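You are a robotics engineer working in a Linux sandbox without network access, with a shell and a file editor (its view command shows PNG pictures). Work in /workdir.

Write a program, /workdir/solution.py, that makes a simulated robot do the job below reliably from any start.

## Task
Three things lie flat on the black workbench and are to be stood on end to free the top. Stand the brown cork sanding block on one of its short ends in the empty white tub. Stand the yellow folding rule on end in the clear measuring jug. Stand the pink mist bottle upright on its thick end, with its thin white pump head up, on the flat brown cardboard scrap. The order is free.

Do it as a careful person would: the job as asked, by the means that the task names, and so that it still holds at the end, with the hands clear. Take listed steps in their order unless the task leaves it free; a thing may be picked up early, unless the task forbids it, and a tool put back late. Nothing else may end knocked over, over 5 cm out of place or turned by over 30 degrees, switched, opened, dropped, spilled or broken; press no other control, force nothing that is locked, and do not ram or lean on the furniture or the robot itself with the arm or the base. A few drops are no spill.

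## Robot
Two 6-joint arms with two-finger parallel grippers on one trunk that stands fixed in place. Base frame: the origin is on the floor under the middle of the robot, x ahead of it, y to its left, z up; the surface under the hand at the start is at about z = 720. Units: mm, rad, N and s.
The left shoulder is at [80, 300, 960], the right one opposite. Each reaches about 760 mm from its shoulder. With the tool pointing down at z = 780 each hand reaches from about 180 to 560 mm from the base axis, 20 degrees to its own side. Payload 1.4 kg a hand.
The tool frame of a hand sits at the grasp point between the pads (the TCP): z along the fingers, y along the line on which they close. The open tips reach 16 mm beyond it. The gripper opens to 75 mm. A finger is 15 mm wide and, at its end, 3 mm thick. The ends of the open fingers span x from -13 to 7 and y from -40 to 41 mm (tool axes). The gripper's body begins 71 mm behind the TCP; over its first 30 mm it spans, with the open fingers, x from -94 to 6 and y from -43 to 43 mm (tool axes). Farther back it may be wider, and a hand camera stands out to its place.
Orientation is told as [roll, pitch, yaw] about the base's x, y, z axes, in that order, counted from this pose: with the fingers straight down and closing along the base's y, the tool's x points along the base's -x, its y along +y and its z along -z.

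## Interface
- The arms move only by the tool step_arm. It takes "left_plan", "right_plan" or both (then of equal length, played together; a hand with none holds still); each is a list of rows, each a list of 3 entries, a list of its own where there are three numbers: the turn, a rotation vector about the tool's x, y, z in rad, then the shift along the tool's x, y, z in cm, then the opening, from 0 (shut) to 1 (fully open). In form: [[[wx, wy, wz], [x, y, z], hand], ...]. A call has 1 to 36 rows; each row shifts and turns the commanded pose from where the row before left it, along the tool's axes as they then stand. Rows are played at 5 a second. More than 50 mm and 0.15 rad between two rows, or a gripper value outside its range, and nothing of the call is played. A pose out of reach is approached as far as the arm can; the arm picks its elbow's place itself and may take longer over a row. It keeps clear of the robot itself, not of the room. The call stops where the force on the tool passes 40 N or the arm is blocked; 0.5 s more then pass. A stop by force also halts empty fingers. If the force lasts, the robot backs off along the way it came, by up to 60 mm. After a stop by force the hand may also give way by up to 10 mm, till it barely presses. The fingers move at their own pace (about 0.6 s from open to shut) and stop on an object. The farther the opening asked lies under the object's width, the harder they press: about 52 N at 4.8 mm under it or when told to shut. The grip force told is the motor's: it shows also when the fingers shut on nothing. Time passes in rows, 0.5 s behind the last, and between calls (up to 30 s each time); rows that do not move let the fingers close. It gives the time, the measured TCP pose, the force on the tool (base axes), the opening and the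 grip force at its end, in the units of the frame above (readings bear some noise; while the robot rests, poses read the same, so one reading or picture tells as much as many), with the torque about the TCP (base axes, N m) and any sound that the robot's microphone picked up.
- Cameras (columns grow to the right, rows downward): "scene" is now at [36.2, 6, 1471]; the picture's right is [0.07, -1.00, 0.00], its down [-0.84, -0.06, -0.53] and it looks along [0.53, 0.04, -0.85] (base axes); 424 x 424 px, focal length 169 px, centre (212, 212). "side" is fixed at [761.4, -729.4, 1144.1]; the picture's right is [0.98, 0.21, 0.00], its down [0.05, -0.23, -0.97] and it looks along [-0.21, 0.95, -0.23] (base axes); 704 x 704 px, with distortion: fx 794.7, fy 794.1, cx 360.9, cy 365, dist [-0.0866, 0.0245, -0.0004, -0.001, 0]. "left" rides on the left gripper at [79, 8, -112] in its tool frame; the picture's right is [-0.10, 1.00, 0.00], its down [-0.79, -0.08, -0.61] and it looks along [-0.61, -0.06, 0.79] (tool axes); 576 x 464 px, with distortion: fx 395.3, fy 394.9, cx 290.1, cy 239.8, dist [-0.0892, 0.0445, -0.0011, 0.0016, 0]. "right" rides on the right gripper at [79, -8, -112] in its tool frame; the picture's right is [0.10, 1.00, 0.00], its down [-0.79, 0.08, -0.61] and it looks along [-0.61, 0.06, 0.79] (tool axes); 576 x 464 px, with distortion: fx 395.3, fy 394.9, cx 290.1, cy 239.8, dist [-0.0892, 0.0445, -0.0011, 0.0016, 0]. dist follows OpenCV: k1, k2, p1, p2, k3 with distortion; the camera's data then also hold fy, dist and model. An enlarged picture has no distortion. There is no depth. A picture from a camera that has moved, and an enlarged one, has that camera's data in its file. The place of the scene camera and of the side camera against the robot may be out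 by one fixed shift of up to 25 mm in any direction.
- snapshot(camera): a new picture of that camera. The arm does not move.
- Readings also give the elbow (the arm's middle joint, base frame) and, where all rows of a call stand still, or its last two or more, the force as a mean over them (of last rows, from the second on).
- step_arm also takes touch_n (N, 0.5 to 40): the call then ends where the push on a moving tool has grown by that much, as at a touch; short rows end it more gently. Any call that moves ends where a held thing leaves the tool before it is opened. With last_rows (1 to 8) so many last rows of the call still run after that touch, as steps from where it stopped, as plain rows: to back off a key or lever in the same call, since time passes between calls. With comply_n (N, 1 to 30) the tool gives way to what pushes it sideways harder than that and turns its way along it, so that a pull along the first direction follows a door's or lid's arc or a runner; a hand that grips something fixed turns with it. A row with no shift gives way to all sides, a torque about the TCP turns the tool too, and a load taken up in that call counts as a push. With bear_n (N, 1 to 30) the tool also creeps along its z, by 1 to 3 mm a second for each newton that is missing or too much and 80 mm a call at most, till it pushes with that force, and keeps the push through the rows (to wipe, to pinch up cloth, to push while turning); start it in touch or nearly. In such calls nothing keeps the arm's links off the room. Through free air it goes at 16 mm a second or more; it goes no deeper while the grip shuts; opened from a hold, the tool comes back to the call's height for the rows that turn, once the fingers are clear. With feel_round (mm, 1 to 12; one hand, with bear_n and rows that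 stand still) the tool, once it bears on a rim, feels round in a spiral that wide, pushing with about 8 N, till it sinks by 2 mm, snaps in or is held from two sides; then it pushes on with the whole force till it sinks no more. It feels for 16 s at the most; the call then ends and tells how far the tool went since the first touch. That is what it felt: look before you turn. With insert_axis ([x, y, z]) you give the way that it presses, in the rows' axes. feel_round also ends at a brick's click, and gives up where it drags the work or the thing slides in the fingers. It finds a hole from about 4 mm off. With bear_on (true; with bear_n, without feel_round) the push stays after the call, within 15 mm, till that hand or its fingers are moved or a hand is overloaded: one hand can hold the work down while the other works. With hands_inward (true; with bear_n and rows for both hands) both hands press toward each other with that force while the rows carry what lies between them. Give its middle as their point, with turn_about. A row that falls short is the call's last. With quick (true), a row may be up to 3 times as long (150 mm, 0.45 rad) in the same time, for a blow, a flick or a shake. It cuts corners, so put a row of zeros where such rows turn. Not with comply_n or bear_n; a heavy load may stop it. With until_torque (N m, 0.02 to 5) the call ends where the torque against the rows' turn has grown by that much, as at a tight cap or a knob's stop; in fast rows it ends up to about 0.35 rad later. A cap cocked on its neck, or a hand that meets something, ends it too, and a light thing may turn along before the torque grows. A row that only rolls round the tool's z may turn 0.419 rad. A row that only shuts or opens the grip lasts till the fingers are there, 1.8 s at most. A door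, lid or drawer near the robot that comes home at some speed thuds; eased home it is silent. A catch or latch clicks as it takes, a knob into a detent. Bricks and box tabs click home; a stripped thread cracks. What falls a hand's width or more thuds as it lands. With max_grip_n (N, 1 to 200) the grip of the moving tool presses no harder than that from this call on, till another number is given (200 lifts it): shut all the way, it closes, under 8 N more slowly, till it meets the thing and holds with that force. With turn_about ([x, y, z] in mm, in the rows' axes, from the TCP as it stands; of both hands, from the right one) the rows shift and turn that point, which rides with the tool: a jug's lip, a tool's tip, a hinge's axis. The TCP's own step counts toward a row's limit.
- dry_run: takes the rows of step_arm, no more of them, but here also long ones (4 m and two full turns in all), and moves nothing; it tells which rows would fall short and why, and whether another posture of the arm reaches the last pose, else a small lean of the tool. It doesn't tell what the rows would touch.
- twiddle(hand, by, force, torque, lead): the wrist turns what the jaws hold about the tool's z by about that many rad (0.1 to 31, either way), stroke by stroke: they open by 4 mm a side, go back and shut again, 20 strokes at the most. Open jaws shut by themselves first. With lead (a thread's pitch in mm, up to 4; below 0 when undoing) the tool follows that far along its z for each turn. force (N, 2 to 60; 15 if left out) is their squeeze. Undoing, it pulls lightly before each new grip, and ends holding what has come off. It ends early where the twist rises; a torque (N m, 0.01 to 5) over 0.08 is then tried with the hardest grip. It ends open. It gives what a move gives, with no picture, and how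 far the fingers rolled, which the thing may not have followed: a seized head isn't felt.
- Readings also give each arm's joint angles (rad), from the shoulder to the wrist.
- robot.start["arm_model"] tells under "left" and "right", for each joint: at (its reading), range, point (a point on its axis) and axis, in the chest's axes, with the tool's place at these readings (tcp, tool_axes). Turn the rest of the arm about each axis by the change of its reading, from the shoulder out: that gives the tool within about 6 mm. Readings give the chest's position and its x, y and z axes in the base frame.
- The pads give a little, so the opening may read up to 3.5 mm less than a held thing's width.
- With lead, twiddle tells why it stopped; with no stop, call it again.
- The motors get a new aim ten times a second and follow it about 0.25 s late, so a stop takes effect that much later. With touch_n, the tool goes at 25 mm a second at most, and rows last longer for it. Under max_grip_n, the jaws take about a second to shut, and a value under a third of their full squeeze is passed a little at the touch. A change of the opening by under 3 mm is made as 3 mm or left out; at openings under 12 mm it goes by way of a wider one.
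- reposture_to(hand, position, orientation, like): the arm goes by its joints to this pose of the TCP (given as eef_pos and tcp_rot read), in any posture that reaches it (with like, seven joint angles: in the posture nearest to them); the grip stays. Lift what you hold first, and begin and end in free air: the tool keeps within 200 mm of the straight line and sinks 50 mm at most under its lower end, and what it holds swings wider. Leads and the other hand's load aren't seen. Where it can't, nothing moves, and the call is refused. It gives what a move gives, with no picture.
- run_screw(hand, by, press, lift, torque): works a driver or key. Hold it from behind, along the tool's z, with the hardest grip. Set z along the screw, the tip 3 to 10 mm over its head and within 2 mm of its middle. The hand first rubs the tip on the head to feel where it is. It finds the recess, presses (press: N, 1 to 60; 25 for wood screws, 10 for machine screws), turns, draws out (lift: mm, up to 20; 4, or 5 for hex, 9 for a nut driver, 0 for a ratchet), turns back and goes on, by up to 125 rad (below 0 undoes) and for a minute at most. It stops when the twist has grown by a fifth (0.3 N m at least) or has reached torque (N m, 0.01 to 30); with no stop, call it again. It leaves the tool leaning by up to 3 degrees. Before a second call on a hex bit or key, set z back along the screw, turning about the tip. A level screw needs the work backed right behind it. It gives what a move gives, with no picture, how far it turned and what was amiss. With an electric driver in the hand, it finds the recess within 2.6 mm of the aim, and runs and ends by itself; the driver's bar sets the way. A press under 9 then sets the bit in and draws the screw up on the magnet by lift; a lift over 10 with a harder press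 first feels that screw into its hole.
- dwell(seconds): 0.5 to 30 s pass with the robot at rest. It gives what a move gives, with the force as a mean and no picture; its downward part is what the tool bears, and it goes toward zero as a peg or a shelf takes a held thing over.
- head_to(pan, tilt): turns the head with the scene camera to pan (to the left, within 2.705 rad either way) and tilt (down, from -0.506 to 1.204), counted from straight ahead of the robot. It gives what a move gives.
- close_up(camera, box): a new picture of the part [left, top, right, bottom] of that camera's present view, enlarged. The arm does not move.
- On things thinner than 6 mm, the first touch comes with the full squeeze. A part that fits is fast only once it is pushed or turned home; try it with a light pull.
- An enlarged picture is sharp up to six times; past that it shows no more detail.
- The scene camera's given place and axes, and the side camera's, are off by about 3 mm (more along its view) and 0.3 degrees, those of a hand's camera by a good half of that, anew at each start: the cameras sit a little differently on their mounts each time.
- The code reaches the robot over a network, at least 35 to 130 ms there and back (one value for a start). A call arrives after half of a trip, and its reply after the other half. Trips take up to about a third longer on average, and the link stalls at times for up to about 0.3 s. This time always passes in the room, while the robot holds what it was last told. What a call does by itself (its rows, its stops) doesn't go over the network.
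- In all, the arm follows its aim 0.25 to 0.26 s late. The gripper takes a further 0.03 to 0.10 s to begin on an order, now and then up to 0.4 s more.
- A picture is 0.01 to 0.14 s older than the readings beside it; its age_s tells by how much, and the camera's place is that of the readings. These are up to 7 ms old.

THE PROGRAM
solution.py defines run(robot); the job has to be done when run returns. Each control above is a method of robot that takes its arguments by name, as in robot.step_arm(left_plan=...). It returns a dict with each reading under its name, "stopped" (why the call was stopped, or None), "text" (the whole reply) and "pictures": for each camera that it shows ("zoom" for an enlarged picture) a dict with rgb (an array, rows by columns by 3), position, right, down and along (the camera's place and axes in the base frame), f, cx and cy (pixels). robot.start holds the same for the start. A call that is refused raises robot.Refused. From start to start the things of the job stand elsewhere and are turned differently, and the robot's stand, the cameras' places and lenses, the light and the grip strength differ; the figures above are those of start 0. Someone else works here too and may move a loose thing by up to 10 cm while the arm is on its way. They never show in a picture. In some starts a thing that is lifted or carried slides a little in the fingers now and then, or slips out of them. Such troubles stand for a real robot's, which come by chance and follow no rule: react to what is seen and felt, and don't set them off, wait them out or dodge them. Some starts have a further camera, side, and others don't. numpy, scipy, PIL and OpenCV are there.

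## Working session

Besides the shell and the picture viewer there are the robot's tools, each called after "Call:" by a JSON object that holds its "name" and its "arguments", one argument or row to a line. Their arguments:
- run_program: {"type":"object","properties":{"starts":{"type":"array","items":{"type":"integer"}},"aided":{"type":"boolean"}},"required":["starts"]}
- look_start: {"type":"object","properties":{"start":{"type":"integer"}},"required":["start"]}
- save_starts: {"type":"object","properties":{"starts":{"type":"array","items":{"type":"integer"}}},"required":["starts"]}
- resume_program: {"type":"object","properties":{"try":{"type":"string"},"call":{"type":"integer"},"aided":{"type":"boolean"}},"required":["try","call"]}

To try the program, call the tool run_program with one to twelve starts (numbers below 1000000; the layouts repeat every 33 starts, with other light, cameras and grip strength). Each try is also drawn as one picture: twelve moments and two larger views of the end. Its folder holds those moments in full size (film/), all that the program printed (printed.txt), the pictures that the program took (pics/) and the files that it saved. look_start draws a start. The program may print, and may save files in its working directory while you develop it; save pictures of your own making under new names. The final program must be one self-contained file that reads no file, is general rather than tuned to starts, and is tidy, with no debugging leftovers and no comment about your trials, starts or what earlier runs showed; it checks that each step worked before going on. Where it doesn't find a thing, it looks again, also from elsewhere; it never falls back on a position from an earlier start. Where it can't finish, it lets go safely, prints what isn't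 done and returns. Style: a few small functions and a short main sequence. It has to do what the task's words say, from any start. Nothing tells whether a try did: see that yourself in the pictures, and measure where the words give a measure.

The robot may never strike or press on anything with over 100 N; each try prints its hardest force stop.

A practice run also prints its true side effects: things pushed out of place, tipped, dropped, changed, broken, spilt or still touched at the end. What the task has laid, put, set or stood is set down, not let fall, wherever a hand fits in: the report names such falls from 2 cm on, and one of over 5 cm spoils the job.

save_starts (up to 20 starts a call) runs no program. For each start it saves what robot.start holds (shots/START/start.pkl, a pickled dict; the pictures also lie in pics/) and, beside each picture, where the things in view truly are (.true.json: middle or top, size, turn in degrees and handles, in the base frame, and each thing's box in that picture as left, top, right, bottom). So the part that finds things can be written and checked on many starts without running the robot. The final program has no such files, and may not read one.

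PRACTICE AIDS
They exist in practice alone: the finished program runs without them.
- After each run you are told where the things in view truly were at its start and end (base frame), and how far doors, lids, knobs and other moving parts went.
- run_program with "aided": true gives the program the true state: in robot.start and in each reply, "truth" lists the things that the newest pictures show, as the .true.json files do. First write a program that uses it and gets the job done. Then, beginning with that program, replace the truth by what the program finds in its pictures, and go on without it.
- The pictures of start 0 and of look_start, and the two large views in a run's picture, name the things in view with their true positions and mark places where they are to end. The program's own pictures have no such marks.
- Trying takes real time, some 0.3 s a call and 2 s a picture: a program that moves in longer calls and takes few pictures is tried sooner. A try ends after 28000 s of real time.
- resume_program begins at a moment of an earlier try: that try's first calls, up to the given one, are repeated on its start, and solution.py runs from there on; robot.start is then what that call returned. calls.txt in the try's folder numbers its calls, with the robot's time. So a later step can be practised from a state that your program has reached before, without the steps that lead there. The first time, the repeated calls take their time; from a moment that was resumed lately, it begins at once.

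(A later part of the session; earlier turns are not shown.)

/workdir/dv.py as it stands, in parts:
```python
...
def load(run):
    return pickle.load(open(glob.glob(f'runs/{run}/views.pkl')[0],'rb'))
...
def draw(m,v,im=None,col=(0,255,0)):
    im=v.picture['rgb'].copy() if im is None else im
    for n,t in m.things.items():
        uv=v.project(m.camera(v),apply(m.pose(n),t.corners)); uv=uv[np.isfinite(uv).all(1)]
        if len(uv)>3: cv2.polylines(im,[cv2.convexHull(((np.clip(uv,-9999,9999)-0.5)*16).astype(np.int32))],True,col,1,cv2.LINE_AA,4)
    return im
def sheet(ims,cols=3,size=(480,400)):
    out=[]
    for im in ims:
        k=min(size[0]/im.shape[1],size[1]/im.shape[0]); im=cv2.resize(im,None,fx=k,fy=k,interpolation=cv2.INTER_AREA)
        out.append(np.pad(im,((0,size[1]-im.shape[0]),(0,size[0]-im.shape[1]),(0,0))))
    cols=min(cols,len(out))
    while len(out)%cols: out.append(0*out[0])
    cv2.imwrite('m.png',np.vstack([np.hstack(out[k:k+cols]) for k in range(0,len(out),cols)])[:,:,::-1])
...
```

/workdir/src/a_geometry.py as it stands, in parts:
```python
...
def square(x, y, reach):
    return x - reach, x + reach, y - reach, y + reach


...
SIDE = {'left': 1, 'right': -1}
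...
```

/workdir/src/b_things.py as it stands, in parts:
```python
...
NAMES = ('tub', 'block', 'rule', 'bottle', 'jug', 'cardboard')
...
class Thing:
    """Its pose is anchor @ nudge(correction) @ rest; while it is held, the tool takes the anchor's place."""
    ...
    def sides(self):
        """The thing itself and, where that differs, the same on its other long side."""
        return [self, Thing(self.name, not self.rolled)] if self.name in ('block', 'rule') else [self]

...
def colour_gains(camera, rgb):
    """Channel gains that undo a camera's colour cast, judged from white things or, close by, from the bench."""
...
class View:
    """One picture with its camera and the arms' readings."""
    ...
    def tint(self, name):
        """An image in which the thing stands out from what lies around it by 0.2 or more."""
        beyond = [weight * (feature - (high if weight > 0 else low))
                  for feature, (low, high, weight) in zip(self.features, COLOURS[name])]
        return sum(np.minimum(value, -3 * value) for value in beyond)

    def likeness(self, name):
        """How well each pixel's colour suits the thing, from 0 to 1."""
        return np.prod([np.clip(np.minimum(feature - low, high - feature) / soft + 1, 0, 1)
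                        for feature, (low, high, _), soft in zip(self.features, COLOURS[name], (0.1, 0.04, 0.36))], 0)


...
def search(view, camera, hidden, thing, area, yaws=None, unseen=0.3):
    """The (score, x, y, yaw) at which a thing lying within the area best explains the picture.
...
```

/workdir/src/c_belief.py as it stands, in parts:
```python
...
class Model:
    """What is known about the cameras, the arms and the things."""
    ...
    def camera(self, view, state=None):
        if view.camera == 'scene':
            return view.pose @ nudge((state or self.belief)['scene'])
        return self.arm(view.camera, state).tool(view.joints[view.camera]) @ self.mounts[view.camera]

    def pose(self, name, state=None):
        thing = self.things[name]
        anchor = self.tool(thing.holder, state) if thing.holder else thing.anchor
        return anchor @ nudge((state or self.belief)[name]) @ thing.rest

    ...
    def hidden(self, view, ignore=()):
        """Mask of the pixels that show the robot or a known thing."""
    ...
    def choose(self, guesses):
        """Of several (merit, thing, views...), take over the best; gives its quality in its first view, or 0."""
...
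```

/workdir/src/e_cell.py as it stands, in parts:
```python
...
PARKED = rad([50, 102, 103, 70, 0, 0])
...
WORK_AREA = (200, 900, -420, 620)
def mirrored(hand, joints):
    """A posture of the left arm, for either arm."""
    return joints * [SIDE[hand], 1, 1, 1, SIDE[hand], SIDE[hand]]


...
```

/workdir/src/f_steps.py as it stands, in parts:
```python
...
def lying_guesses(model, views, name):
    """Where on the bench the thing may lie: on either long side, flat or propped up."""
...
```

Call:
{"name": "run_program", "arguments": {
  "starts": [1001,1002,1003,1004,1005,1006,1007,1008,1009,1010]
}}

```text
start 1001: the program ran to its end; ended at 343 s after 248 calls; force stops 0; side effects: none; picture: runs/022_start1001/film.png
truly, at the start (base frame, mm): sanding block middle [588.0, 28.0, 735.0], turned -83.0 degrees; small tub middle [635.0, -111.0, 770.0], turned 105.0 degrees; folding rule middle [526.0, 357.0, 737.0], turned 173.0 degrees; measuring jug middle [742.0, 105.0, 792.0], turned -110.0 degrees; mist bottle middle [350.0, -54.0, 737.0], turned 0.0 degrees; cardboard scrap middle [442.0, 223.0, 722.0], turned -88.0 degrees; waxing sponge middle [450.0, -340.0, 735.0]; tin of wax middle [455.0, -230.0, 740.0], turned -90.0 degrees; lid middle [445.0, -440.0, 768.0], turned -90.0 degrees; body butter jar middle [445.0, -440.0, 745.0], turned -90.0 degrees; comb middle [535.0, -340.0, 722.0], turned -85.0 degrees; mist button middle [350.0, -136.0, 737.0], slid to -0.0 (shut 0.0, open 5.0); spray cleaner trigger middle [625.0, -250.0, 900.0], turned to -0.0 degrees (shut 0.0, open 20.0); spray cleaner middle [630.0, -280.0, 832.0], turned -80.0 degrees; pump head middle [350.0, -68.0, 737.0], turned 0.0 degrees; hair spray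 can middle [445.0, -550.0, 797.0], turned -90.0 degrees
truly, at the end (base frame, mm): sanding block middle [639.0, -114.0, 779.0], turned -132.0 degrees; small tub middle [635.0, -111.0, 770.0], turned 105.0 degrees; folding rule middle [751.0, 120.0, 841.0], turned 46.0 degrees; measuring jug middle [742.0, 105.0, 792.0], turned -110.0 degrees; mist bottle middle [447.0, 216.0, 778.0], turned 145.0 degrees; cardboard scrap middle [442.0, 223.0, 722.0], turned -88.0 degrees; lid middle [445.0, -550.0, 864.0], turned -90.0 degrees; hair spray can middle [445.0, -550.0, 797.0], turned -90.0 degrees; lid middle [445.0, -440.0, 768.0], turned -90.0 degrees; body butter jar middle [445.0, -440.0, 745.0], turned -90.0 degrees; waxing sponge middle [450.0, -340.0, 735.0]; mist button middle [447.0, 216.0, 860.0], slid to -0.0 (shut 0.0, open 5.0); pump head middle [447.0, 216.0, 792.0], turned 145.0 degrees; oil dropper bottle middle [535.0, -565.0, 760.0], turned -90.0 degrees; small scrubbing brush middle [445.0, 743.0, 737.0], turned 2.0 degrees; tin of wax middle [455.0, -230.0, 740.0], turned -90.0 degrees
truly, parts that move: mist button slides from 0 (shut) to 5 (open) mm: -0 at the start, -0 to -0 on the way, -0 at the end; spray cleaner trigger turns from 0 (shut) to 20 (open) degrees: -0 at the start, -0 to -0 on the way, -0 at the end; plywood drawer slides from 0 (shut) to 190 (open) mm: 0 at the start, 0 to 0 on the way, 0 at the end

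start 1002: the program ran to its end; ended at 355 s after 247 calls; force stops 0; side effects: none; picture: runs/022_start1002/film.png
truly, at the start (base frame, mm): sanding block middle [451.0, 55.0, 735.0], turned 13.0 degrees; small tub middle [756.0, -98.0, 770.0], turned 114.0 degrees; folding rule middle [578.0, 241.0, 737.0], turned -89.0 degrees; measuring jug middle [719.0, 94.0, 792.0], turned 168.0 degrees; mist bottle middle [400.0, -54.0, 737.0], turned 0.0 degrees; cardboard scrap middle [495.0, 195.0, 722.0], turned -64.0 degrees; waxing sponge middle [500.0, -340.0, 735.0]; tin of wax middle [505.0, -230.0, 740.0], turned -90.0 degrees; lid middle [495.0, -440.0, 768.0], turned -90.0 degrees; mist button middle [400.0, -136.0, 737.0], slid to -0.0 (shut 0.0, open 5.0); body butter jar middle [495.0, -440.0, 745.0], turned -90.0 degrees; pump head middle [400.0, -68.0, 737.0], turned 0.0 degrees; comb middle [585.0, -340.0, 722.0], turned -85.0 degrees; lid middle [495.0, -550.0, 864.0], turned -90.0 degrees; hair spray can middle [495.0, -550.0, 797.0], turned -90.0 degrees; spray cleaner middle [680.0, -280.0, 832.0], turned -80.0 degrees
truly, at the end (base frame, mm): sanding block middle [760.0, -99.0, 779.0], turned -117.0 degrees; small tub middle [756.0, -98.0, 770.0], turned 114.0 degrees; folding rule middle [724.0, 97.0, 841.0], turned 155.0 degrees; measuring jug middle [719.0, 94.0, 792.0], turned 168.0 degrees; mist bottle middle [496.0, 195.0, 778.0], turned 139.0 degrees; cardboard scrap middle [495.0, 195.0, 722.0], turned -64.0 degrees; lid middle [495.0, -550.0, 864.0], turned -90.0 degrees; hair spray can middle [495.0, -550.0, 797.0], turned -90.0 degrees; lid middle [495.0, -440.0, 768.0], turned -90.0 degrees; body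 butter jar middle [495.0, -440.0, 745.0], turned -90.0 degrees; waxing sponge middle [500.0, -340.0, 735.0]; lid middle [585.0, -565.0, 794.0], turned -90.0 degrees; oil dropper bottle middle [585.0, -565.0, 760.0], turned -90.0 degrees; mist button middle [496.0, 195.0, 860.0], slid to -0.0 (shut 0.0, open 5.0); small scrubbing brush middle [495.0, 743.0, 737.0], turned 2.0 degrees; pump head middle [496.0, 195.0, 792.0], turned 139.0 degrees
truly, parts that move: mist button slides from 0 (shut) to 5 (open) mm: -0 at the start, -0 to -0 on the way, -0 at the end; spray cleaner trigger turns from 0 (shut) to 20 (open) degrees: -0 at the start, -0 to -0 on the way, -0 at the end; plywood drawer slides from 0 (shut) to 190 (open) mm: 0 at the start, 0 to 0 on the way, 0 at the end

start 1003: the program ran to its end; ended at 795 s after 494 calls; force stops 0; side effects: none; picture: runs/022_start1003/film.png
truly, at the start (base frame, mm): sanding block middle [607.0, 35.0, 735.0], turned 27.0 degrees; small tub middle [769.0, -64.0, 770.0], turned 124.0 degrees; folding rule middle [655.0, 375.0, 737.0], turned -110.0 degrees; measuring jug middle [793.0, 154.0, 792.0], turned 167.0 degrees; mist bottle middle [450.0, -4.0, 737.0], turned 0.0 degrees; cardboard scrap middle [487.0, 159.0, 722.0], turned -176.0 degrees; lid middle [545.0, -390.0, 768.0], turned -90.0 degrees; waxing sponge middle [550.0, -290.0, 735.0]; body butter jar middle [545.0, -390.0, 745.0], turned -90.0 degrees; lid middle [545.0, -500.0, 864.0], turned -90.0 degrees; tin of wax middle [555.0, -180.0, 740.0], turned -90.0 degrees; hair spray can middle [545.0, -500.0, 797.0], turned -90.0 degrees; mist button middle [450.0, -86.0, 737.0], slid to -0.0 (shut 0.0, open 5.0);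 comb middle [635.0, -290.0, 722.0], turned -85.0 degrees; pump head middle [450.0, -18.0, 737.0], turned 0.0 degrees; spray cleaner trigger middle [725.0, -200.0, 900.0], turned to -0.0 degrees (shut 0.0, open 20.0)
truly, at the end (base frame, mm): sanding block middle [607.0, 35.0, 735.0], turned 27.0 degrees; small tub middle [769.0, -64.0, 770.0], turned 124.0 degrees; folding rule middle [587.0, 351.0, 728.0], turned 129.0 degrees; measuring jug middle [793.0, 154.0, 792.0], turned 167.0 degrees; mist bottle middle [492.0, 156.0, 778.0], turned 138.0 degrees; cardboard scrap middle [487.0, 159.0, 722.0], turned -176.0 degrees; lid middle [545.0, -500.0, 864.0], turned -90.0 degrees; hair spray can middle [545.0, -500.0, 797.0], turned -90.0 degrees; lid middle [545.0, -390.0, 768.0], turned -90.0 degrees; body butter jar middle [545.0, -390.0, 745.0], turned -90.0 degrees; lid middle [635.0, -515.0, 794.0], turned -90.0 degrees
truly, parts that move: mist button slides from 0 (shut) to 5 (open) mm: -0 at the start, -0 to -0 on the way, -0 at the end; spray cleaner trigger turns from 0 (shut) to 20 (open) degrees: -0 at the start, -0 to -0 on the way, -0 at the end; plywood drawer slides from 0 (shut) to 190 (open) mm: 0 at the start, 0 to 0 on the way, 0 at the end
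advance: the block is not under the hand
advance: the block is not under the hand
advance: the block is not under the hand
advance: the block is not under the hand
advance: the block is not under the hand
advance: the left arm did not get through (stopped in row 8 (left hand): the held thing left the tool; the commanded pose is now the measured one)
advance: the rule is not under the hand
advance: the rule is not under the hand
advance: the rule is not under the hand
advance: the block is not under the hand
advance: the block is not under the hand
advance: the block is not under the hand
advance: the block is not under the hand
advance: the block is not under the hand
advance: the rule is not under the hand
advance: the rule is not under the hand
advance: the rule is not under the hand
advance: the rule is not under the hand
advance: the rule is not under the hand
advance: the block is not under the hand
advance: the block is not under the hand
advance: the block is not under the hand
advance: the block is not under the hand
advance: the block is not under the hand
advance: the rule is not under the hand
advance: the rule is not under the hand
advance: the rule is not under the hand
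advance: the rule is not under the hand
advance: the rule is not under the hand
Not done: the block does not stand at the tub.
Not done: the rule does not stand at the jug.

start 1004: the program ran to its end; ended at 285 s after 208 calls; force stops 0; side effects: none; picture: runs/022_start1004/film.png
truly, at the start (base frame, mm): sanding block middle [500.0, 16.0, 735.0], turned 92.0 degrees; small tub middle [651.0, -41.0, 770.0], turned -90.0 degrees; folding rule middle [568.0, 414.0, 737.0], turned -140.0 degrees; measuring jug middle [735.0, 123.0, 792.0], turned 174.0 degrees; mist bottle middle [400.0, -4.0, 737.0], turned 0.0 degrees; cardboard scrap middle [432.0, 175.0, 722.0], turned 106.0 degrees; lid middle [495.0, -390.0, 768.0], turned -90.0 degrees; waxing sponge middle [500.0, -290.0, 735.0]; body butter jar middle [495.0, -390.0, 745.0], turned -90.0 degrees; tin of wax middle [505.0, -180.0, 740.0], turned -90.0 degrees; lid middle [495.0, -500.0, 864.0], turned -90.0 degrees; hair spray can middle [495.0, -500.0, 797.0], turned -90.0 degrees; comb middle [585.0, -290.0, 722.0], turned -85.0 degrees; mist button middle [400.0, -86.0, 737.0], slid to -0.0 (shut 0.0, open 5.0); pump head middle [400.0, -18.0, 737.0], turned 0.0 degrees; spray cleaner trigger middle [675.0, -200.0, 900.0], turned to -0.0 degrees (shut 0.0, open 20.0)
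truly, at the end (base frame, mm): sanding block middle [654.0, -44.0, 779.0], turned -94.0 degrees; small tub middle [651.0, -41.0, 770.0], turned -90.0 degrees; folding rule middle [755.0, 120.0, 841.0], turned 166.0 degrees; measuring jug middle [735.0, 123.0, 792.0], turned 174.0 degrees; mist bottle middle [430.0, 170.0, 778.0], turned 143.0 degrees; cardboard scrap middle [432.0, 176.0, 722.0], turned 106.0 degrees; lid middle [495.0, -500.0, 864.0], turned -90.0 degrees; hair spray can middle [495.0, -500.0, 797.0], turned -90.0 degrees; lid middle [495.0, -390.0, 768.0], turned -90.0 degrees; body butter jar middle [495.0, -390.0, 745.0], turned -90.0 degrees; mist button middle [430.0, 170.0, 860.0], slid to -0.0 (shut 0.0, open 5.0); pump head middle [430.0, 170.0, 792.0], turned 143.0 degrees; waxing sponge middle [500.0, -290.0, 735.0]; oil dropper bottle middle [585.0, -515.0, 760.0], turned -90.0 degrees
truly, parts that move: mist button slides from 0 (shut) to 5 (open) mm: -0 at the start, -0 to -0 on the way, -0 at the end; spray cleaner trigger turns from 0 (shut) to 20 (open) degrees: -0 at the start, -0 to -0 on the way, -0 at the end; plywood drawer slides from 0 (shut) to 190 (open) mm: 0 at the start, 0 to 0 on the way, 0 at the end

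start 1005: the program ran to its end; ended at 286 s after 204 calls; force stops 0; side effects: none; picture: runs/022_start1005/film.png
truly, at the start (base frame, mm): sanding block middle [442.0, 68.0, 735.0], turned 156.0 degrees; small tub middle [599.0, -74.0, 770.0], turned 109.0 degrees; folding rule middle [541.0, 413.0, 737.0], turned -179.0 degrees; measuring jug middle [638.0, 118.0, 792.0], turned -84.0 degrees; mist bottle middle [350.0, -54.0, 737.0], turned 0.0 degrees; cardboard scrap middle [389.0, 269.0, 722.0], turned -130.0 degrees; waxing sponge middle [450.0, -340.0, 735.0]; tin of wax middle [455.0, -230.0, 740.0], turned -90.0 degrees; lid middle [445.0, -440.0, 768.0], turned -90.0 degrees; body butter jar middle [445.0, -440.0, 745.0], turned -90.0 degrees; comb middle [535.0, -340.0, 722.0], turned -85.0 degrees; mist button middle [350.0, -136.0, 737.0], slid to -0.0 (shut 0.0, open 5.0); spray cleaner trigger middle [625.0, -250.0, 900.0], turned to -0.0 degrees (shut 0.0, open 20.0); spray cleaner middle [630.0, -280.0, 832.0], turned -80.0 degrees; pump head middle [350.0, -68.0, 737.0], turned 0.0 degrees; lid middle [445.0, -550.0, 864.0], turned -90.0 degrees
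truly, at the end (base frame, mm): sanding block middle [602.0, -72.0, 779.0], turned 74.0 degrees; small tub middle [599.0, -74.0, 770.0], turned 109.0 degrees; folding rule middle [643.0, 132.0, 841.0], turned -41.0 degrees; measuring jug middle [638.0, 118.0, 792.0], turned -84.0 degrees; mist bottle middle [390.0, 271.0, 778.0], turned 151.0 degrees; cardboard scrap middle [389.0, 269.0, 722.0], turned -130.0 degrees; lid middle [445.0, -550.0, 864.0], turned -90.0 degrees; hair spray can middle [445.0, -550.0, 797.0], turned -90.0 degrees; mist button middle [390.0, 271.0, 860.0], slid to -0.0 (shut 0.0, open 5.0); lid middle [445.0, -440.0, 768.0], turned -90.0 degrees; pump head middle [390.0, 271.0, 792.0], turned 151.0 degrees; body butter jar middle [445.0, -440.0, 745.0], turned -90.0 degrees; waxing sponge middle [450.0, -340.0, 735.0]; lid middle [535.0, -565.0, 794.0], turned -90.0 degrees; oil dropper bottle middle [535.0, -565.0, 760.0], turned -90.0 degrees; small scrubbing brush middle [445.0, 743.0, 737.0], turned 2.0 degrees
truly, parts that move: mist button slides from 0 (shut) to 5 (open) mm: -0 at the start, -0 to -0 on the way, -0 at the end; spray cleaner trigger turns from 0 (shut) to 20 (open) degrees: -0 at the start, -0 to -0 on the way, -0 at the end; plywood drawer slides from 0 (shut) to 190 (open) mm: 0 at the start, 0 to 0 on the way, 0 at the end

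start 1006: the program ran to its end; ended at 284 s after 203 calls; force stops 0; side effects: none; picture: runs/022_start1006/film.png
truly, at the start (base frame, mm): sanding block middle [528.0, 63.0, 735.0], turned 32.0 degrees; small tub middle [528.0, -106.0, 770.0], turned -90.0 degrees; folding rule middle [543.0, 388.0, 737.0], turned -28.0 degrees; measuring jug middle [753.0, 56.0, 792.0], turned 167.0 degrees; mist bottle middle [400.0, -54.0, 737.0], turned 0.0 degrees; cardboard scrap middle [474.0, 224.0, 722.0], turned 29.0 degrees; waxing sponge middle [500.0, -340.0, 735.0]; tin of wax middle [505.0, -230.0, 740.0], turned -90.0 degrees; lid middle [495.0, -440.0, 768.0], turned -90.0 degrees; mist button middle [400.0, -136.0, 737.0], slid to -0.0 (shut 0.0, open 5.0); body butter jar middle [495.0, -440.0, 745.0], turned -90.0 degrees; pump head middle [400.0, -68.0, 737.0], turned 0.0 degrees; comb middle [585.0, -340.0, 722.0], turned -85.0 degrees; lid middle [495.0, -550.0, 864.0], turned -90.0 degrees; spray cleaner trigger middle [675.0, -250.0, 900.0], turned to -0.0 degrees (shut 0.0, open 20.0); hair spray can middle [495.0, -550.0, 797.0], turned -90.0 degrees
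truly, at the end (base frame, mm): sanding block middle [532.0, -104.0, 779.0], turned 86.0 degrees; small tub middle [528.0, -106.0, 770.0], turned -90.0 degrees; folding rule middle [760.0, 57.0, 841.0], turned -20.0 degrees; measuring jug middle [753.0, 56.0, 792.0], turned 167.0 degrees; mist bottle middle [480.0, 221.0, 778.0], turned 141.0 degrees; cardboard scrap middle [474.0, 224.0, 722.0], turned 29.0 degrees; lid middle [495.0, -550.0, 864.0], turned -90.0 degrees; hair spray can middle [495.0, -550.0, 797.0], turned -90.0 degrees; lid middle [495.0, -440.0, 768.0], turned -90.0 degrees; body butter jar middle [495.0, -440.0, 745.0], turned -90.0 degrees; mist button middle [480.0, 221.0, 860.0], slid to -0.0 (shut 0.0, open 5.0); pump head middle [480.0, 221.0, 792.0], turned 141.0 degrees; waxing sponge middle [500.0, -340.0, 735.0]; lid middle [585.0, -565.0, 794.0], turned -90.0 degrees; oil dropper bottle middle [585.0, -565.0, 760.0], turned -90.0 degrees; small scrubbing brush middle [495.0, 743.0, 737.0], turned 2.0 degrees
truly, parts that move: mist button slides from 0 (shut) to 5 (open) mm: -0 at the start, -0 to -0 on the way, -0 at the end; spray cleaner trigger turns from 0 (shut) to 20 (open) degrees: -0 at the start, -0 to -0 on the way, -0 at the end; plywood drawer slides from 0 (shut) to 190 (open) mm: 0 at the start, 0 to 0 on the way, 0 at the end

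start 1007: the program ran to its end; ended at 466 s after 314 calls; force stops 0; side effects: none; picture: runs/022_start1007/film.png
truly, at the start (base frame, mm): sanding block middle [535.0, -26.0, 735.0], turned -17.0 degrees; small tub middle [747.0, -144.0, 770.0], turned 0.0 degrees; folding rule middle [646.0, 103.0, 737.0], turned 93.0 degrees; measuring jug middle [780.0, 47.0, 792.0], turned 129.0 degrees; mist bottle middle [400.0, -104.0, 737.0], turned 0.0 degrees; cardboard scrap middle [486.0, 186.0, 722.0], turned 112.0 degrees; tin of wax middle [505.0, -280.0, 740.0], turned -90.0 degrees; mist button middle [400.0, -186.0, 737.0], slid to -0.0 (shut 0.0, open 5.0); waxing sponge middle [500.0, -390.0, 735.0]; pump head middle [400.0, -118.0, 737.0], turned 0.0 degrees; lid middle [495.0, -490.0, 768.0], turned -90.0 degrees; body butter jar middle [495.0, -490.0, 745.0], turned -90.0 degrees; comb middle [585.0, -390.0, 722.0], turned -85.0 degrees; spray cleaner trigger middle [675.0, -300.0, 900.0], turned to -0.0 degrees (shut 0.0, open 20.0); spray cleaner middle [680.0, -330.0, 832.0], turned -80.0 degrees; lid middle [495.0, -600.0, 864.0], turned -90.0 degrees
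truly, at the end (base frame, mm): sanding block middle [750.0, -147.0, 779.0], turned -25.0 degrees; small tub middle [747.0, -144.0, 770.0], turned 0.0 degrees; folding rule middle [783.0, 43.0, 841.0], turned -40.0 degrees; measuring jug middle [780.0, 47.0, 792.0], turned 129.0 degrees; mist bottle middle [487.0, 184.0, 778.0], turned 138.0 degrees; cardboard scrap middle [487.0, 186.0, 722.0], turned 111.0 degrees; lid middle [495.0, -600.0, 864.0], turned -90.0 degrees; lid middle [495.0, -490.0, 768.0], turned -90.0 degrees; hair spray can middle [495.0, -600.0, 797.0], turned -90.0 degrees; body butter jar middle [495.0, -490.0, 745.0], turned -90.0 degrees; waxing sponge middle [500.0, -390.0, 735.0]; small scrubbing brush middle [495.0, 693.0, 737.0], turned 2.0 degrees; mist button middle [487.0, 184.0, 860.0], slid to -0.0 (shut 0.0, open 5.0); pump head middle [487.0, 184.0, 792.0], turned 138.0 degrees; lid middle [585.0, -615.0, 794.0], turned -90.0 degrees; tin of wax middle [505.0, -280.0, 740.0], turned -90.0 degrees
truly, parts that move: mist button slides from 0 (shut) to 5 (open) mm: -0 at the start, -0 to -0 on the way, -0 at the end; spray cleaner trigger turns from 0 (shut) to 20 (open) degrees: -0 at the start, -0 to -0 on the way, -0 at the end; plywood drawer slides from 0 (shut) to 190 (open) mm: 0 at the start, 0 to 0 on the way, 0 at the end
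advance: the block has shifted in the fingers
advance: the left arm did not get through (stopped in row 8 (left hand): the held thing left the tool; the commanded pose is now the measured one)
advance: the left arm did not get through (stopped in row 11 (left hand): the held thing left the tool; the commanded pose is now the measured one)
advance: the right arm did not get through (stopped in row 7 (right hand): the held thing left the tool; the commanded pose is now the measured one)

start 1008: the program ran to its end; ended at 336 s after 237 calls; force stops 0; side effects: none; picture: runs/022_start1008/film.png
truly, at the start (base frame, mm): sanding block middle [569.0, -152.0, 735.0], turned -167.0 degrees; small tub middle [742.0, -147.0, 770.0], turned 46.0 degrees; folding rule middle [677.0, 326.0, 737.0], turned 112.0 degrees; measuring jug middle [669.0, 47.0, 792.0], turned -170.0 degrees; mist bottle middle [400.0, -104.0, 737.0], turned 0.0 degrees; cardboard scrap middle [431.0, 82.0, 722.0], turned -52.0 degrees; tin of wax middle [505.0, -280.0, 740.0], turned -90.0 degrees; mist button middle [400.0, -186.0, 737.0], slid to -0.0 (shut 0.0, open 5.0); waxing sponge middle [500.0, -390.0, 735.0]; pump head middle [400.0, -118.0, 737.0], turned 0.0 degrees; lid middle [495.0, -490.0, 768.0], turned -90.0 degrees; body butter jar middle [495.0, -490.0, 745.0], turned -90.0 degrees; comb middle [585.0, -390.0, 722.0], turned -85.0 degrees; spray cleaner trigger middle [675.0, -300.0, 900.0], turned to -0.0 degrees (shut 0.0, open 20.0); spray cleaner middle [680.0, -330.0, 832.0], turned -80.0 degrees; hair spray can middle [495.0, -600.0, 797.0], turned -90.0 degrees
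truly, at the end (base frame, mm): sanding block middle [746.0, -147.0, 779.0], turned 18.0 degrees; small tub middle [742.0, -147.0, 770.0], turned 46.0 degrees; folding rule middle [691.0, 50.0, 841.0], turned 5.0 degrees; measuring jug middle [669.0, 47.0, 792.0], turned -170.0 degrees; mist bottle middle [431.0, 84.0, 778.0], turned 157.0 degrees; cardboard scrap middle [431.0, 83.0, 722.0], turned -52.0 degrees; lid middle [495.0, -600.0, 864.0], turned -90.0 degrees; lid middle [495.0, -490.0, 768.0], turned -90.0 degrees; hair spray can middle [495.0, -600.0, 797.0], turned -90.0 degrees; body butter jar middle [495.0, -490.0, 745.0], turned -90.0 degrees; waxing sponge middle [500.0, -390.0, 735.0]; small scrubbing brush middle [495.0, 693.0, 737.0], turned 2.0 degrees; tin of wax middle [505.0, -280.0, 740.0], turned -90.0 degrees; oil dropper bottle middle [585.0, -615.0, 760.0], turned -90.0 degrees; comb middle [585.0, -390.0, 722.0], turned -85.0 degrees
truly, parts that move: mist button slides from 0 (shut) to 5 (open) mm: -0 at the start, -0 to -0 on the way, -0 at the end; spray cleaner trigger turns from 0 (shut) to 20 (open) degrees: -0 at the start, -0 to -0 on the way, -0 at the end; plywood drawer slides from 0 (shut) to 190 (open) mm: 0 at the start, 0 to 0 on the way, 0 at the end

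start 1009: the program ran to its end; ended at 492 s after 340 calls; force stops 0; side effects: none; picture: runs/022_start1009/film.png
truly, at the start (base frame, mm): sanding block middle [501.0, 0.0, 735.0], turned -77.0 degrees; small tub middle [642.0, 2.0, 770.0], turned -78.0 degrees; folding rule middle [592.0, 366.0, 737.0], turned -131.0 degrees; measuring jug middle [808.0, 79.0, 792.0], turned 66.0 degrees; mist bottle middle [400.0, -4.0, 737.0], turned 0.0 degrees; cardboard scrap middle [530.0, 147.0, 722.0], turned -12.0 degrees; lid middle [495.0, -390.0, 768.0], turned -90.0 degrees; waxing sponge middle [500.0, -290.0, 735.0]; body butter jar middle [495.0, -390.0, 745.0], turned -90.0 degrees; lid middle [495.0, -500.0, 864.0], turned -90.0 degrees; tin of wax middle [505.0, -180.0, 740.0], turned -90.0 degrees; hair spray can middle [495.0, -500.0, 797.0], turned -90.0 degrees; comb middle [585.0, -290.0, 722.0], turned -85.0 degrees; mist button middle [400.0, -86.0, 737.0], slid to -0.0 (shut 0.0, open 5.0); pump head middle [400.0, -18.0, 737.0], turned 0.0 degrees; lid middle [585.0, -515.0, 794.0], turned -90.0 degrees
truly, at the end (base frame, mm): sanding block middle [645.0, 4.0, 779.0], turned -94.0 degrees; small tub middle [642.0, 2.0, 770.0], turned -78.0 degrees; folding rule middle [790.0, 74.0, 841.0], turned 3.0 degrees; measuring jug middle [808.0, 79.0, 792.0], turned 66.0 degrees; mist bottle middle [530.0, 144.0, 778.0], turned 134.0 degrees; cardboard scrap middle [530.0, 147.0, 722.0], turned -12.0 degrees; lid middle [495.0, -500.0, 864.0], turned -90.0 degrees; hair spray can middle [495.0, -500.0, 797.0], turned -90.0 degrees; lid middle [495.0, -390.0, 768.0], turned -90.0 degrees; body butter jar middle [495.0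, -390.0, 745.0], turned -90.0 degrees; lid middle [585.0, -515.0, 794.0], turned -90.0 degrees; waxing sponge middle [500.0, -290.0, 735.0]; oil dropper bottle middle [585.0, -515.0, 760.0], turned -90.0 degrees
truly, parts that move: mist button slides from 0 (shut) to 5 (open) mm: -0 at the start, -0 to -0 on the way, -0 at the end; spray cleaner trigger turns from 0 (shut) to 20 (open) degrees: -0 at the start, -0 to -0 on the way, -0 at the end; plywood drawer slides from 0 (shut) to 190 (open) mm: 0 at the start, 0 to 0 on the way, 0 at the end
advance: the left arm did not get through (stopped in row 5 (left hand): the held thing left the tool; the commanded pose is now the measured one)

start 1010: the program ran to its end; ended at 346 s after 239 calls; force stops 0; side effects: none; picture: runs/022_start1010/film.png
truly, at the start (base frame, mm): sanding block middle [541.0, -49.0, 735.0], turned 46.0 degrees; small tub middle [741.0, -131.0, 770.0], turned -66.0 degrees; folding rule middle [638.0, 401.0, 737.0], turned -88.0 degrees; measuring jug middle [802.0, 95.0, 792.0], turned -46.0 degrees; mist bottle middle [400.0, -54.0, 737.0], turned 0.0 degrees; cardboard scrap middle [500.0, 169.0, 722.0], turned -101.0 degrees; waxing sponge middle [500.0, -340.0, 735.0]; tin of wax middle [505.0, -230.0, 740.0], turned -90.0 degrees; lid middle [495.0, -440.0, 768.0], turned -90.0 degrees; mist button middle [400.0, -136.0, 737.0], slid to -0.0 (shut 0.0, open 5.0); body butter jar middle [495.0, -440.0, 745.0], turned -90.0 degrees; pump head middle [400.0, -68.0, 737.0], turned 0.0 degrees; comb middle [585.0, -340.0, 722.0], turned -85.0 degrees; lid middle [495.0, -550.0, 864.0], turned -90.0 degrees; hair spray can middle [495.0, -550.0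, 797.0], turned -90.0 degrees; spray cleaner trigger middle [675.0, -250.0, 900.0], turned to -0.0 degrees (shut 0.0, open 20.0)
truly, at the end (base frame, mm): sanding block middle [743.0, -133.0, 779.0], turned 102.0 degrees; small tub middle [741.0, -131.0, 770.0], turned -66.0 degrees; folding rule middle [787.0, 109.0, 841.0], turned -132.0 degrees; measuring jug middle [802.0, 95.0, 792.0], turned -46.0 degrees; mist bottle middle [500.0, 165.0, 778.0], turned 136.0 degrees; cardboard scrap middle [500.0, 169.0, 722.0], turned -101.0 degrees; lid middle [495.0, -550.0, 864.0], turned -90.0 degrees; hair spray can middle [495.0, -550.0, 797.0], turned -90.0 degrees; lid middle [495.0, -440.0, 768.0], turned -90.0 degrees; body butter jar middle [495.0, -440.0, 745.0], turned -90.0 degrees; waxing sponge middle [500.0, -340.0, 735.0]; lid middle [585.0, -565.0, 794.0], turned -90.0 degrees; oil dropper bottle middle [585.0, -565.0, 760.0], turned -90.0 degrees; small scrubbing brush middle [495.0, 743.0, 737.0], turned 2.0 degrees; mist button middle [500.0, 165.0, 860.0], slid to -0.0 (shut 0.0, open 5.0); pump head middle [500.0, 165.0, 792.0], turned 136.0 degrees
truly, parts that move: mist button slides from 0 (shut) to 5 (open) mm: -0 at the start, -0 to -0 on the way, -0 at the end; spray cleaner trigger turns from 0 (shut) to 20 (open) degrees: -0 at the start, -0 to -0 on the way, -0 at the end; plywood drawer slides from 0 (shut) to 190 (open) mm: 0 at the start, 0 to 0 on the way, 0 at the end
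```

```bash
cd /workdir && ls runs/022_start1003/pics | head -40 | tr '\n' ' '; python - <<'E'
import cv2,glob,numpy as np
fs=sorted(glob.glob('/workdir/runs/022_start1003/pics/*.png')); L=[f for f in fs if 'left' in f or 'right' in f]; print(len(fs),[f.split('/')[-1] for f in L[:14]])
ims=[cv2.resize(cv2.imread(f),(400,322)) for f in L[:12]]
for im,f in zip(ims,L): cv2.putText(im,f.split('/')[-1],(5,20),0,0.6,(255,255,255),2)
cv2.imwrite('/workdir/m.png',np.vstack([np.hstack(ims[k:k+4]) for k in (0,4,8)]))
E
```

```text
000_left.json 000_left.png 000_right.json 000_right.png 000_scene.json 000_scene.png 000_side.json 000_side.png 002_left.json 002_left.png 007_right.json 007_right.png 011_zoom.json 011_zoom.png 012_zoom.json 012_zoom.png 013_zoom.json 013_zoom.png 016_left.json 016_left.png 017_zoom.json 017_zoom.png 018_zoom.json 018_zoom.png 021_left.json 021_left.png 022_zoom.json 022_zoom.png 023_zoom.json 023_zoom.png 027_right.json 027_right.png 028_zoom.json 028_zoom.png 029_zoom.json 029_zoom.png 032_right.json 032_right.png 033_zoom.json 033_zoom.png 250 ['000_left.png', '000_right.png', '002_left.png', '007_right.png', '016_left.png', '021_left.png', '027_right.png', '032_right.png', '041_left.png', '046_left.png', '056_right.png', '060_right.png', '071_right.png', '075_right.png']
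```

View /workdir/m.png

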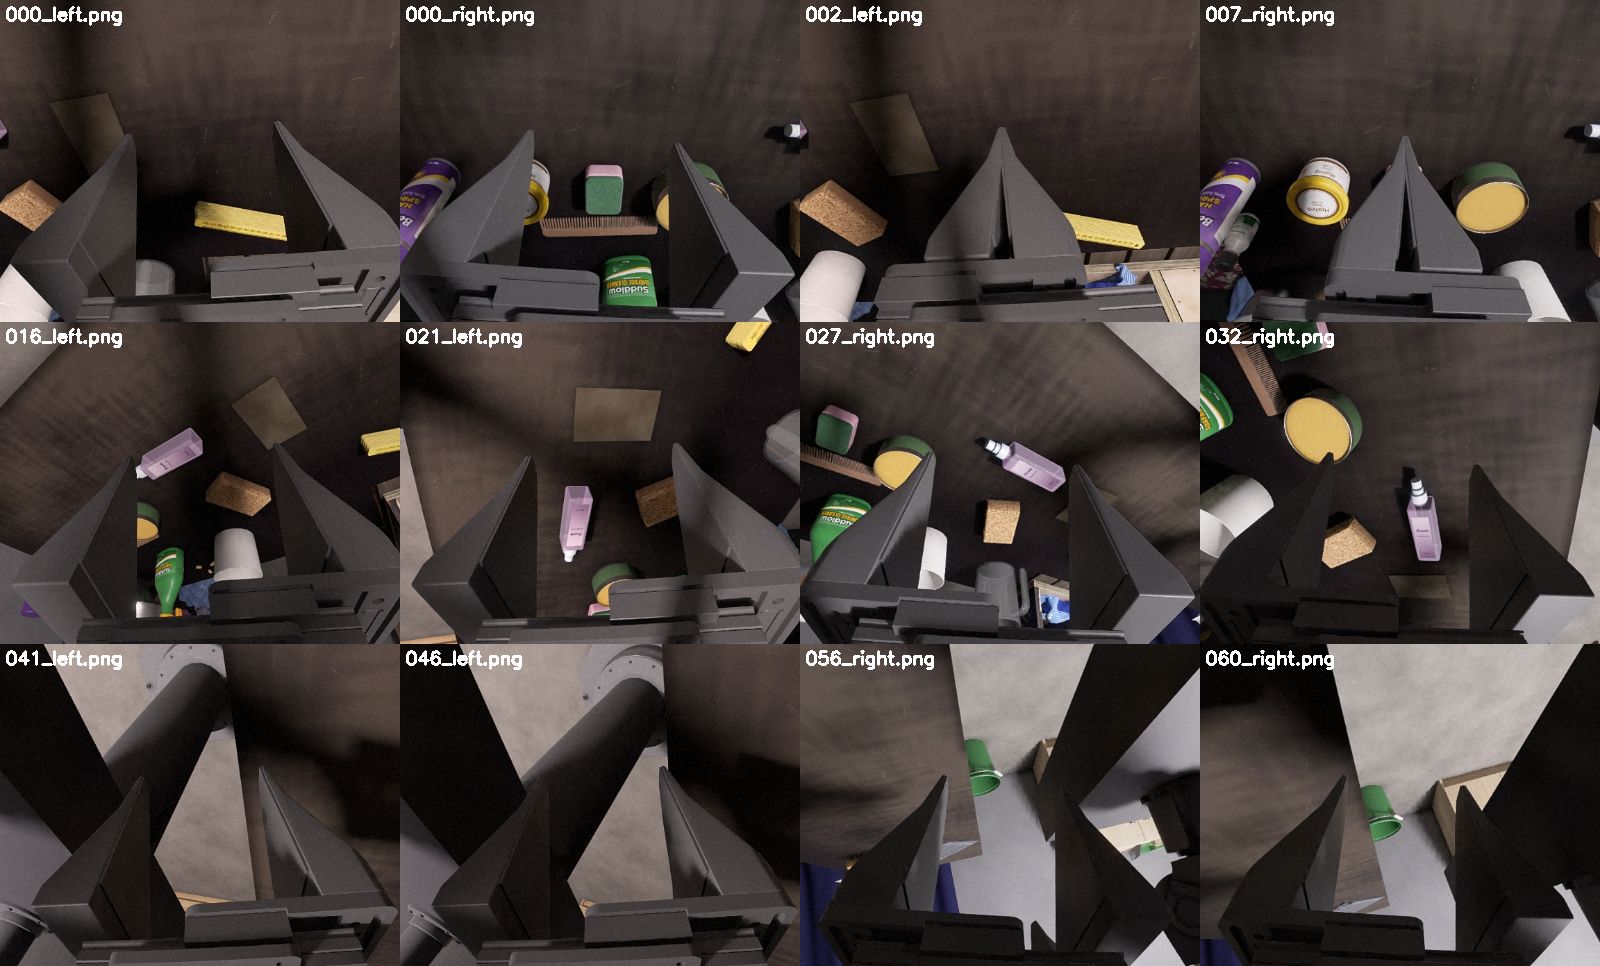

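```bash
cd /workdir && cat > rp.py <<'E'
# replay pictures of a final-build run
from dv import *
import json
def pic(run,name):
    f=glob.glob(f'runs/{run}/pics/{name}*.json')[0]; p=json.load(open(f)); p={k:(np.array(v) if isinstance(v,list) else v) for k,v in p.items()}
    p['rgb']=cv2.imread(f[:-5]+'.png')[:,:,::-1].copy(); return p
if __name__=='__main__':
    run=sys.argv[1]; J={h:mirrored(h,PARKED) for h in SIDE}; m=Model(J); ps=[pic(run,a) for a in sys.argv[2:]]; g=colour_gains('scene',ps[0]['rgb']); print(g)
    views=[View('scene',p,g,J,{h:75 for h in SIDE}) for p in ps]
    for n in NAMES:
        for k,v in enumerate(views):
            for th in Thing(n).sides(): print(n,k,th.rolled,np.round(search(v,m.camera(v),m.hidden(v),th,WORK_AREA),2).tolist())
        print('->',m.choose(list(lying_guesses(m,views,n))), m.pose(n)[:3,3] if n in m.things else None)
    sheet([draw(m,v) for v in views],2,(700,700))
E
python rp.py 022_start1003 011 012
```

```text
[1. 1. 1.]
tub 0 False [0.99, 745.0, -65.0, 0.0]
tub 1 False [0.41, 790.0, 145.0, 0.0]
-> 0.9956838436706327 [747.1 -65.8 770. ]
block 0 False [0.48, 205.0, 205.0, 0.86]
block 0 True [0.66, 205.0, 205.0, 1.29]
block 1 False [0.42, 455.0, 150.0, 0.0]
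block 1 True [0.39, 895.0, 565.0, 0.57]
-> 0.7259892958698093 [203.2 211.5 750.7]
rule 0 False [0.76, 645.0, 360.0, 1.14]
rule 0 True [0.76, 650.0, 365.0, 1.2]
rule 1 False [0.94, 640.0, 360.0, 1.2]
rule 1 True [0.95, 645.0, 365.0, 1.2]
-> 0.9780674819831513 [640.5 361.7 737. ]
bottle 0 False [1.0, 445.0, -10.0, 1.57]
bottle 1 False [0.41, 870.0, 305.0, 0.31]
-> 0.9978508201455306 [441.2  -8.  737. ]
jug 0 False [0.91, 795.0, 140.0, 0.0]
jug 1 False [0.77, 795.0, 140.0, 0.0]
-> 0.9103036611156943 [793.7 141.8 792.5]
cardboard 0 False [0.91, 480.0, 150.0, 0.0]
cardboard 1 False [0.91, 480.0, 150.0, 0.0]
-> 0.9887228642266972 [479.5 149.9 722. ]
```

View /workdir/m.png

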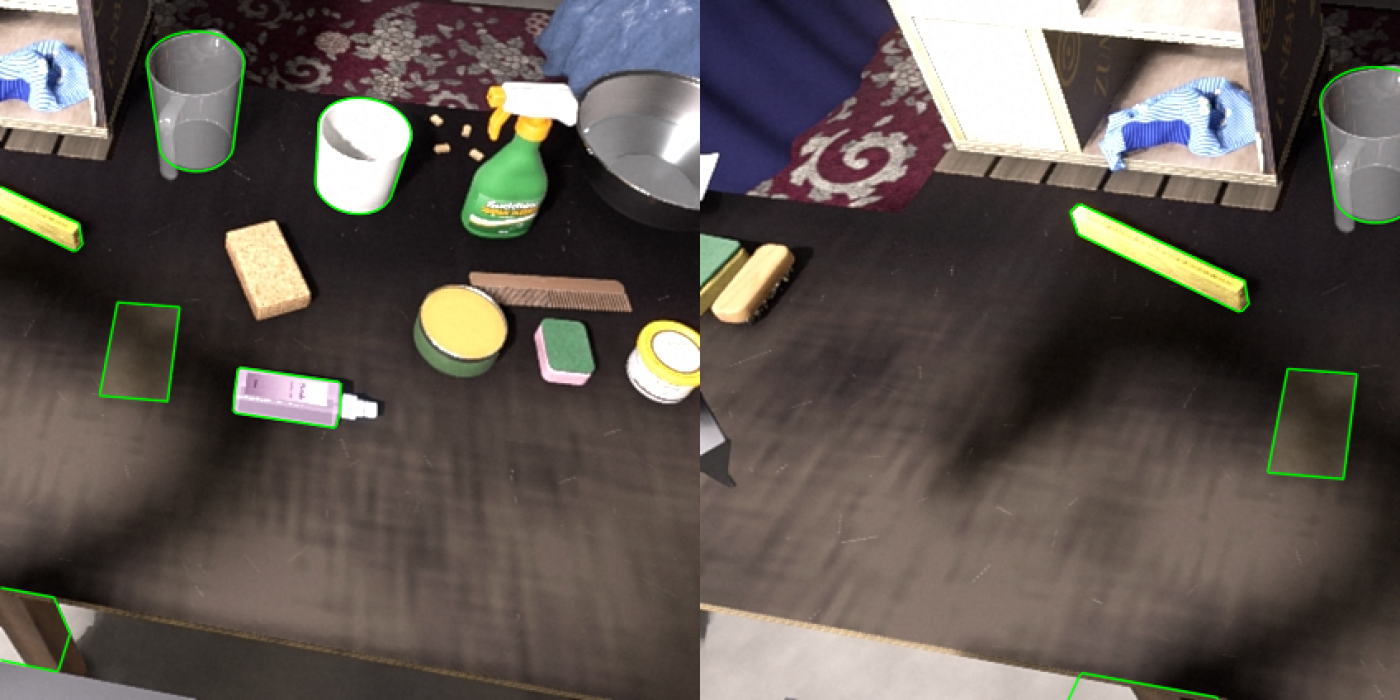

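```bash
cd /workdir && cat > t_c.py <<'E'
from rp import *
J={h:mirrored(h,PARKED) for h in SIDE}; m=Model(J); p=pic('022_start1003','011'); g=colour_gains('scene',p['rgb']); print(g.round(3).tolist())
v=View('scene',p,g,J,{h:75 for h in SIDE}); c=np.round(np.array([268,268])*v.shape[0]/700).astype(int); s=np.s_[c[1]-15:c[1]+15,c[0]-12:c[0]+12]
print(v.shape,p['rgb'][s].mean((0,1)),[(round(float(f[s].mean()),3),round(float(f[s].std()),3)) for f in v.features],v.likeness('block')[s].mean())
print(search(v,m.camera(v),m.hidden(v),Thing('block'),square(590,30,50)))
sheet([p['rgb'].copy(),np.dstack([(v.likeness('block')*255).astype(np.uint8)]*3),np.dstack([np.clip(255+v.tint('block')*300,0,255).astype(np.uint8)]*3)])
E
python t_c.py; cat t_col.py | head -40
```

```text
[0.98, 1.015, 1.0]
(424, 424) [252.1 235.2 182.2] [(0.458, 0.03), (0.171, 0.023), (5.437, 0.039)] 0.015970241
(np.float64(0.3950390134538923), np.float64(540.0), np.float64(5.0), np.float64(0.42839899821678995))
from t_find import *
for run in sorted(glob.glob('runs/00[56]_start*')):
    o=pickle.load(open(run+'/out.pkl','rb')); T=o['truth']
    g=grey_gains(np.array([p['rgb'][280:,100:330] for p in o['wide']]).astype(float))
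    p=o['wide'][1]['rgb'].astype(float)[30:].reshape(-1,3)
    ch=(p.max(1)-p.min(1))/p.mean(1).clip(1)
    w=p[(p.min(1)>130)&(p.max(1)<245)&(ch<0.25)]
    gw=1/np.median(w/w.mean(1,keepdims=True),0)
    n=o['near']['small tub']['rgb'].astype(float)[150:280,150:280].reshape(-1,3); n=n[(n.min(1)>120)&(n.max(1)<250)]
    gt=1/np.median(n/n.mean(1,keepdims=True),0)
    hs=[]
    for h in SIDE:
        G=np.array([grey_gains(w_[3]['rgb'][400:].astype(float)) for w_ in o['views'] if w_[0]==h])
        hs.append('%s±%s'%(G.mean(0).round(2),G.std(0).round(2)))
    print(run[-7:],'bench',g.round(2),'white',gw.round(2),len(w),'tub',gt.round(2),'ratio',(gt/g).round(2),*hs)
```

View /workdir/m.png

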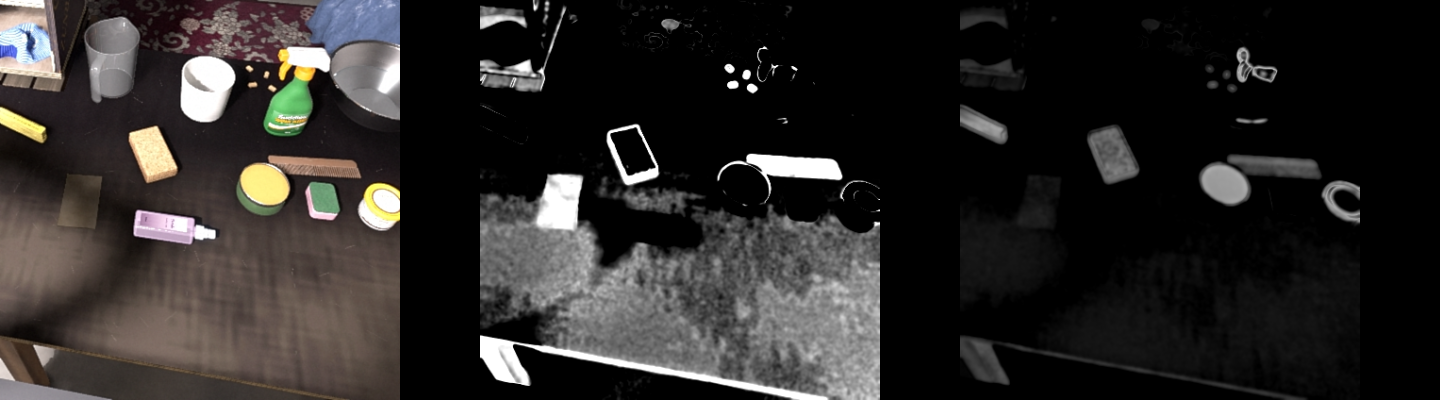

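```bash
cd /workdir && grep -n "left the tool" runs/022_start1003/calls.txt | cut -c1-200; python - <<'E'
import cv2,glob,numpy as np,re
fs=sorted(glob.glob('/workdir/runs/022_start1003/pics/*.png')); fs=[f for f in fs if 150<=int(f.split('/')[-1][:3])<=235]
print([f.split('/')[-1][:-4] for f in fs])
E
sed -n '150,200p' runs/022_start1003/calls.txt | cut -c1-110 | head -20
```

```text
['152_zoom', '153_zoom', '155_left', '156_zoom', '157_zoom', '159_left', '167_left', '170_left', '171_zoom', '176_zoom', '177_zoom', '178_zoom', '181_left', '182_zoom', '183_zoom', '185_left', '190_zoom', '191_zoom', '194_left', '195_zoom', '196_zoom', '199_left', '203_zoom', '204_zoom', '207_left', '208_zoom', '210_zoom', '212_left', '216_zoom', '217_zoom', '221_right', '222_zoom', '223_zoom', '225_right', '232_right', '235_right']
150 260.9 s close_up
151 262.8 s step_arm
152 267.0 s step_arm
153 267.1 s snapshot
154 267.2 s close_up
155 267.2 s close_up
156 270.2 s step_arm
157 270.3 s snapshot
158 273.2 s step_arm
159 274.7 s step_arm
160 278.9 s step_arm
161 278.9 s close_up
162 279.0 s close_up
163 281.3 s step_arm
164 285.6 s step_arm
165 285.6 s snapshot
166 285.7 s close_up
167 285.8 s close_up
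168 288.7 s step_arm
169 288.7 s snapshot
```

Call:
{"name": "save_starts", "arguments": {
  "starts": [2000,2001,2002,2003,2004,2005,2006,2007,2008,2009,2010,2011,2012,2013,2014,2015,2016,2017,2018,2019]
}}

```text
shots/2000: start.pkl, pics/000_scene.true.json, pics/000_right.true.json, pics/000_left.true.json, pics/000_side.true.json
shots/2001: start.pkl, pics/000_scene.true.json, pics/000_right.true.json, pics/000_left.true.json, pics/000_side.true.json
shots/2002: start.pkl, pics/000_scene.true.json, pics/000_right.true.json, pics/000_left.true.json, pics/000_side.true.json
shots/2003: start.pkl, pics/000_scene.true.json, pics/000_right.true.json, pics/000_left.true.json, pics/000_side.true.json
shots/2004: start.pkl, pics/000_scene.true.json, pics/000_right.true.json, pics/000_left.true.json, pics/000_side.true.json
shots/2005: start.pkl, pics/000_scene.true.json, pics/000_right.true.json, pics/000_left.true.json, pics/000_side.true.json
shots/2006: start.pkl, pics/000_scene.true.json, pics/000_right.true.json, pics/000_left.true.json, pics/000_side.true.json
shots/2007: start.pkl, pics/000_scene.true.json, pics/000_right.true.json, pics/000_left.true.json, pics/000_side.true.json
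shots/2008: start.pkl, pics/000_scene.true.json, pics/000_right.true.json, pics/000_left.true.json, pics/000_side.true.json
shots/2009: start.pkl, pics/000_scene.true.json, pics/000_right.true.json, pics/000_left.true.json, pics/000_side.true.json
shots/2010: start.pkl, pics/000_scene.true.json, pics/000_right.true.json, pics/000_left.true.json, pics/000_side.true.json
shots/2011: start.pkl, pics/000_scene.true.json, pics/000_right.true.json, pics/000_left.true.json, pics/000_side.true.json
shots/2012: start.pkl, pics/000_scene.true.json, pics/000_right.true.json, pics/000_left.true.json, pics/000_side.true.json
shots/2013: start.pkl, pics/000_scene.true.json, pics/000_right.true.json, pics/000_left.true.json, pics/000_side.true.json
shots/2014: start.pkl, pics/000_scene.true.json, pics/000_right.true.json, pics/000_left.true.json, pics/000_side.true.json
shots/2015: start.pkl, pics/000_scene.true.json, pics/000_right.true.json, pics/000_left.true.json, pics/000_side.true.json
shots/2016: start.pkl, pics/000_scene.true.json, pics/000_right.true.json, pics/000_left.true.json, pics/000_side.true.json
shots/2017: start.pkl, pics/000_scene.true.json, pics/000_right.true.json, pics/000_left.true.json, pics/000_side.true.json
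shots/2018: start.pkl, pics/000_scene.true.json, pics/000_right.true.json, pics/000_left.true.json, pics/000_side.true.json
shots/2019: start.pkl, pics/000_scene.true.json, pics/000_right.true.json, pics/000_left.true.json, pics/000_side.true.json
```

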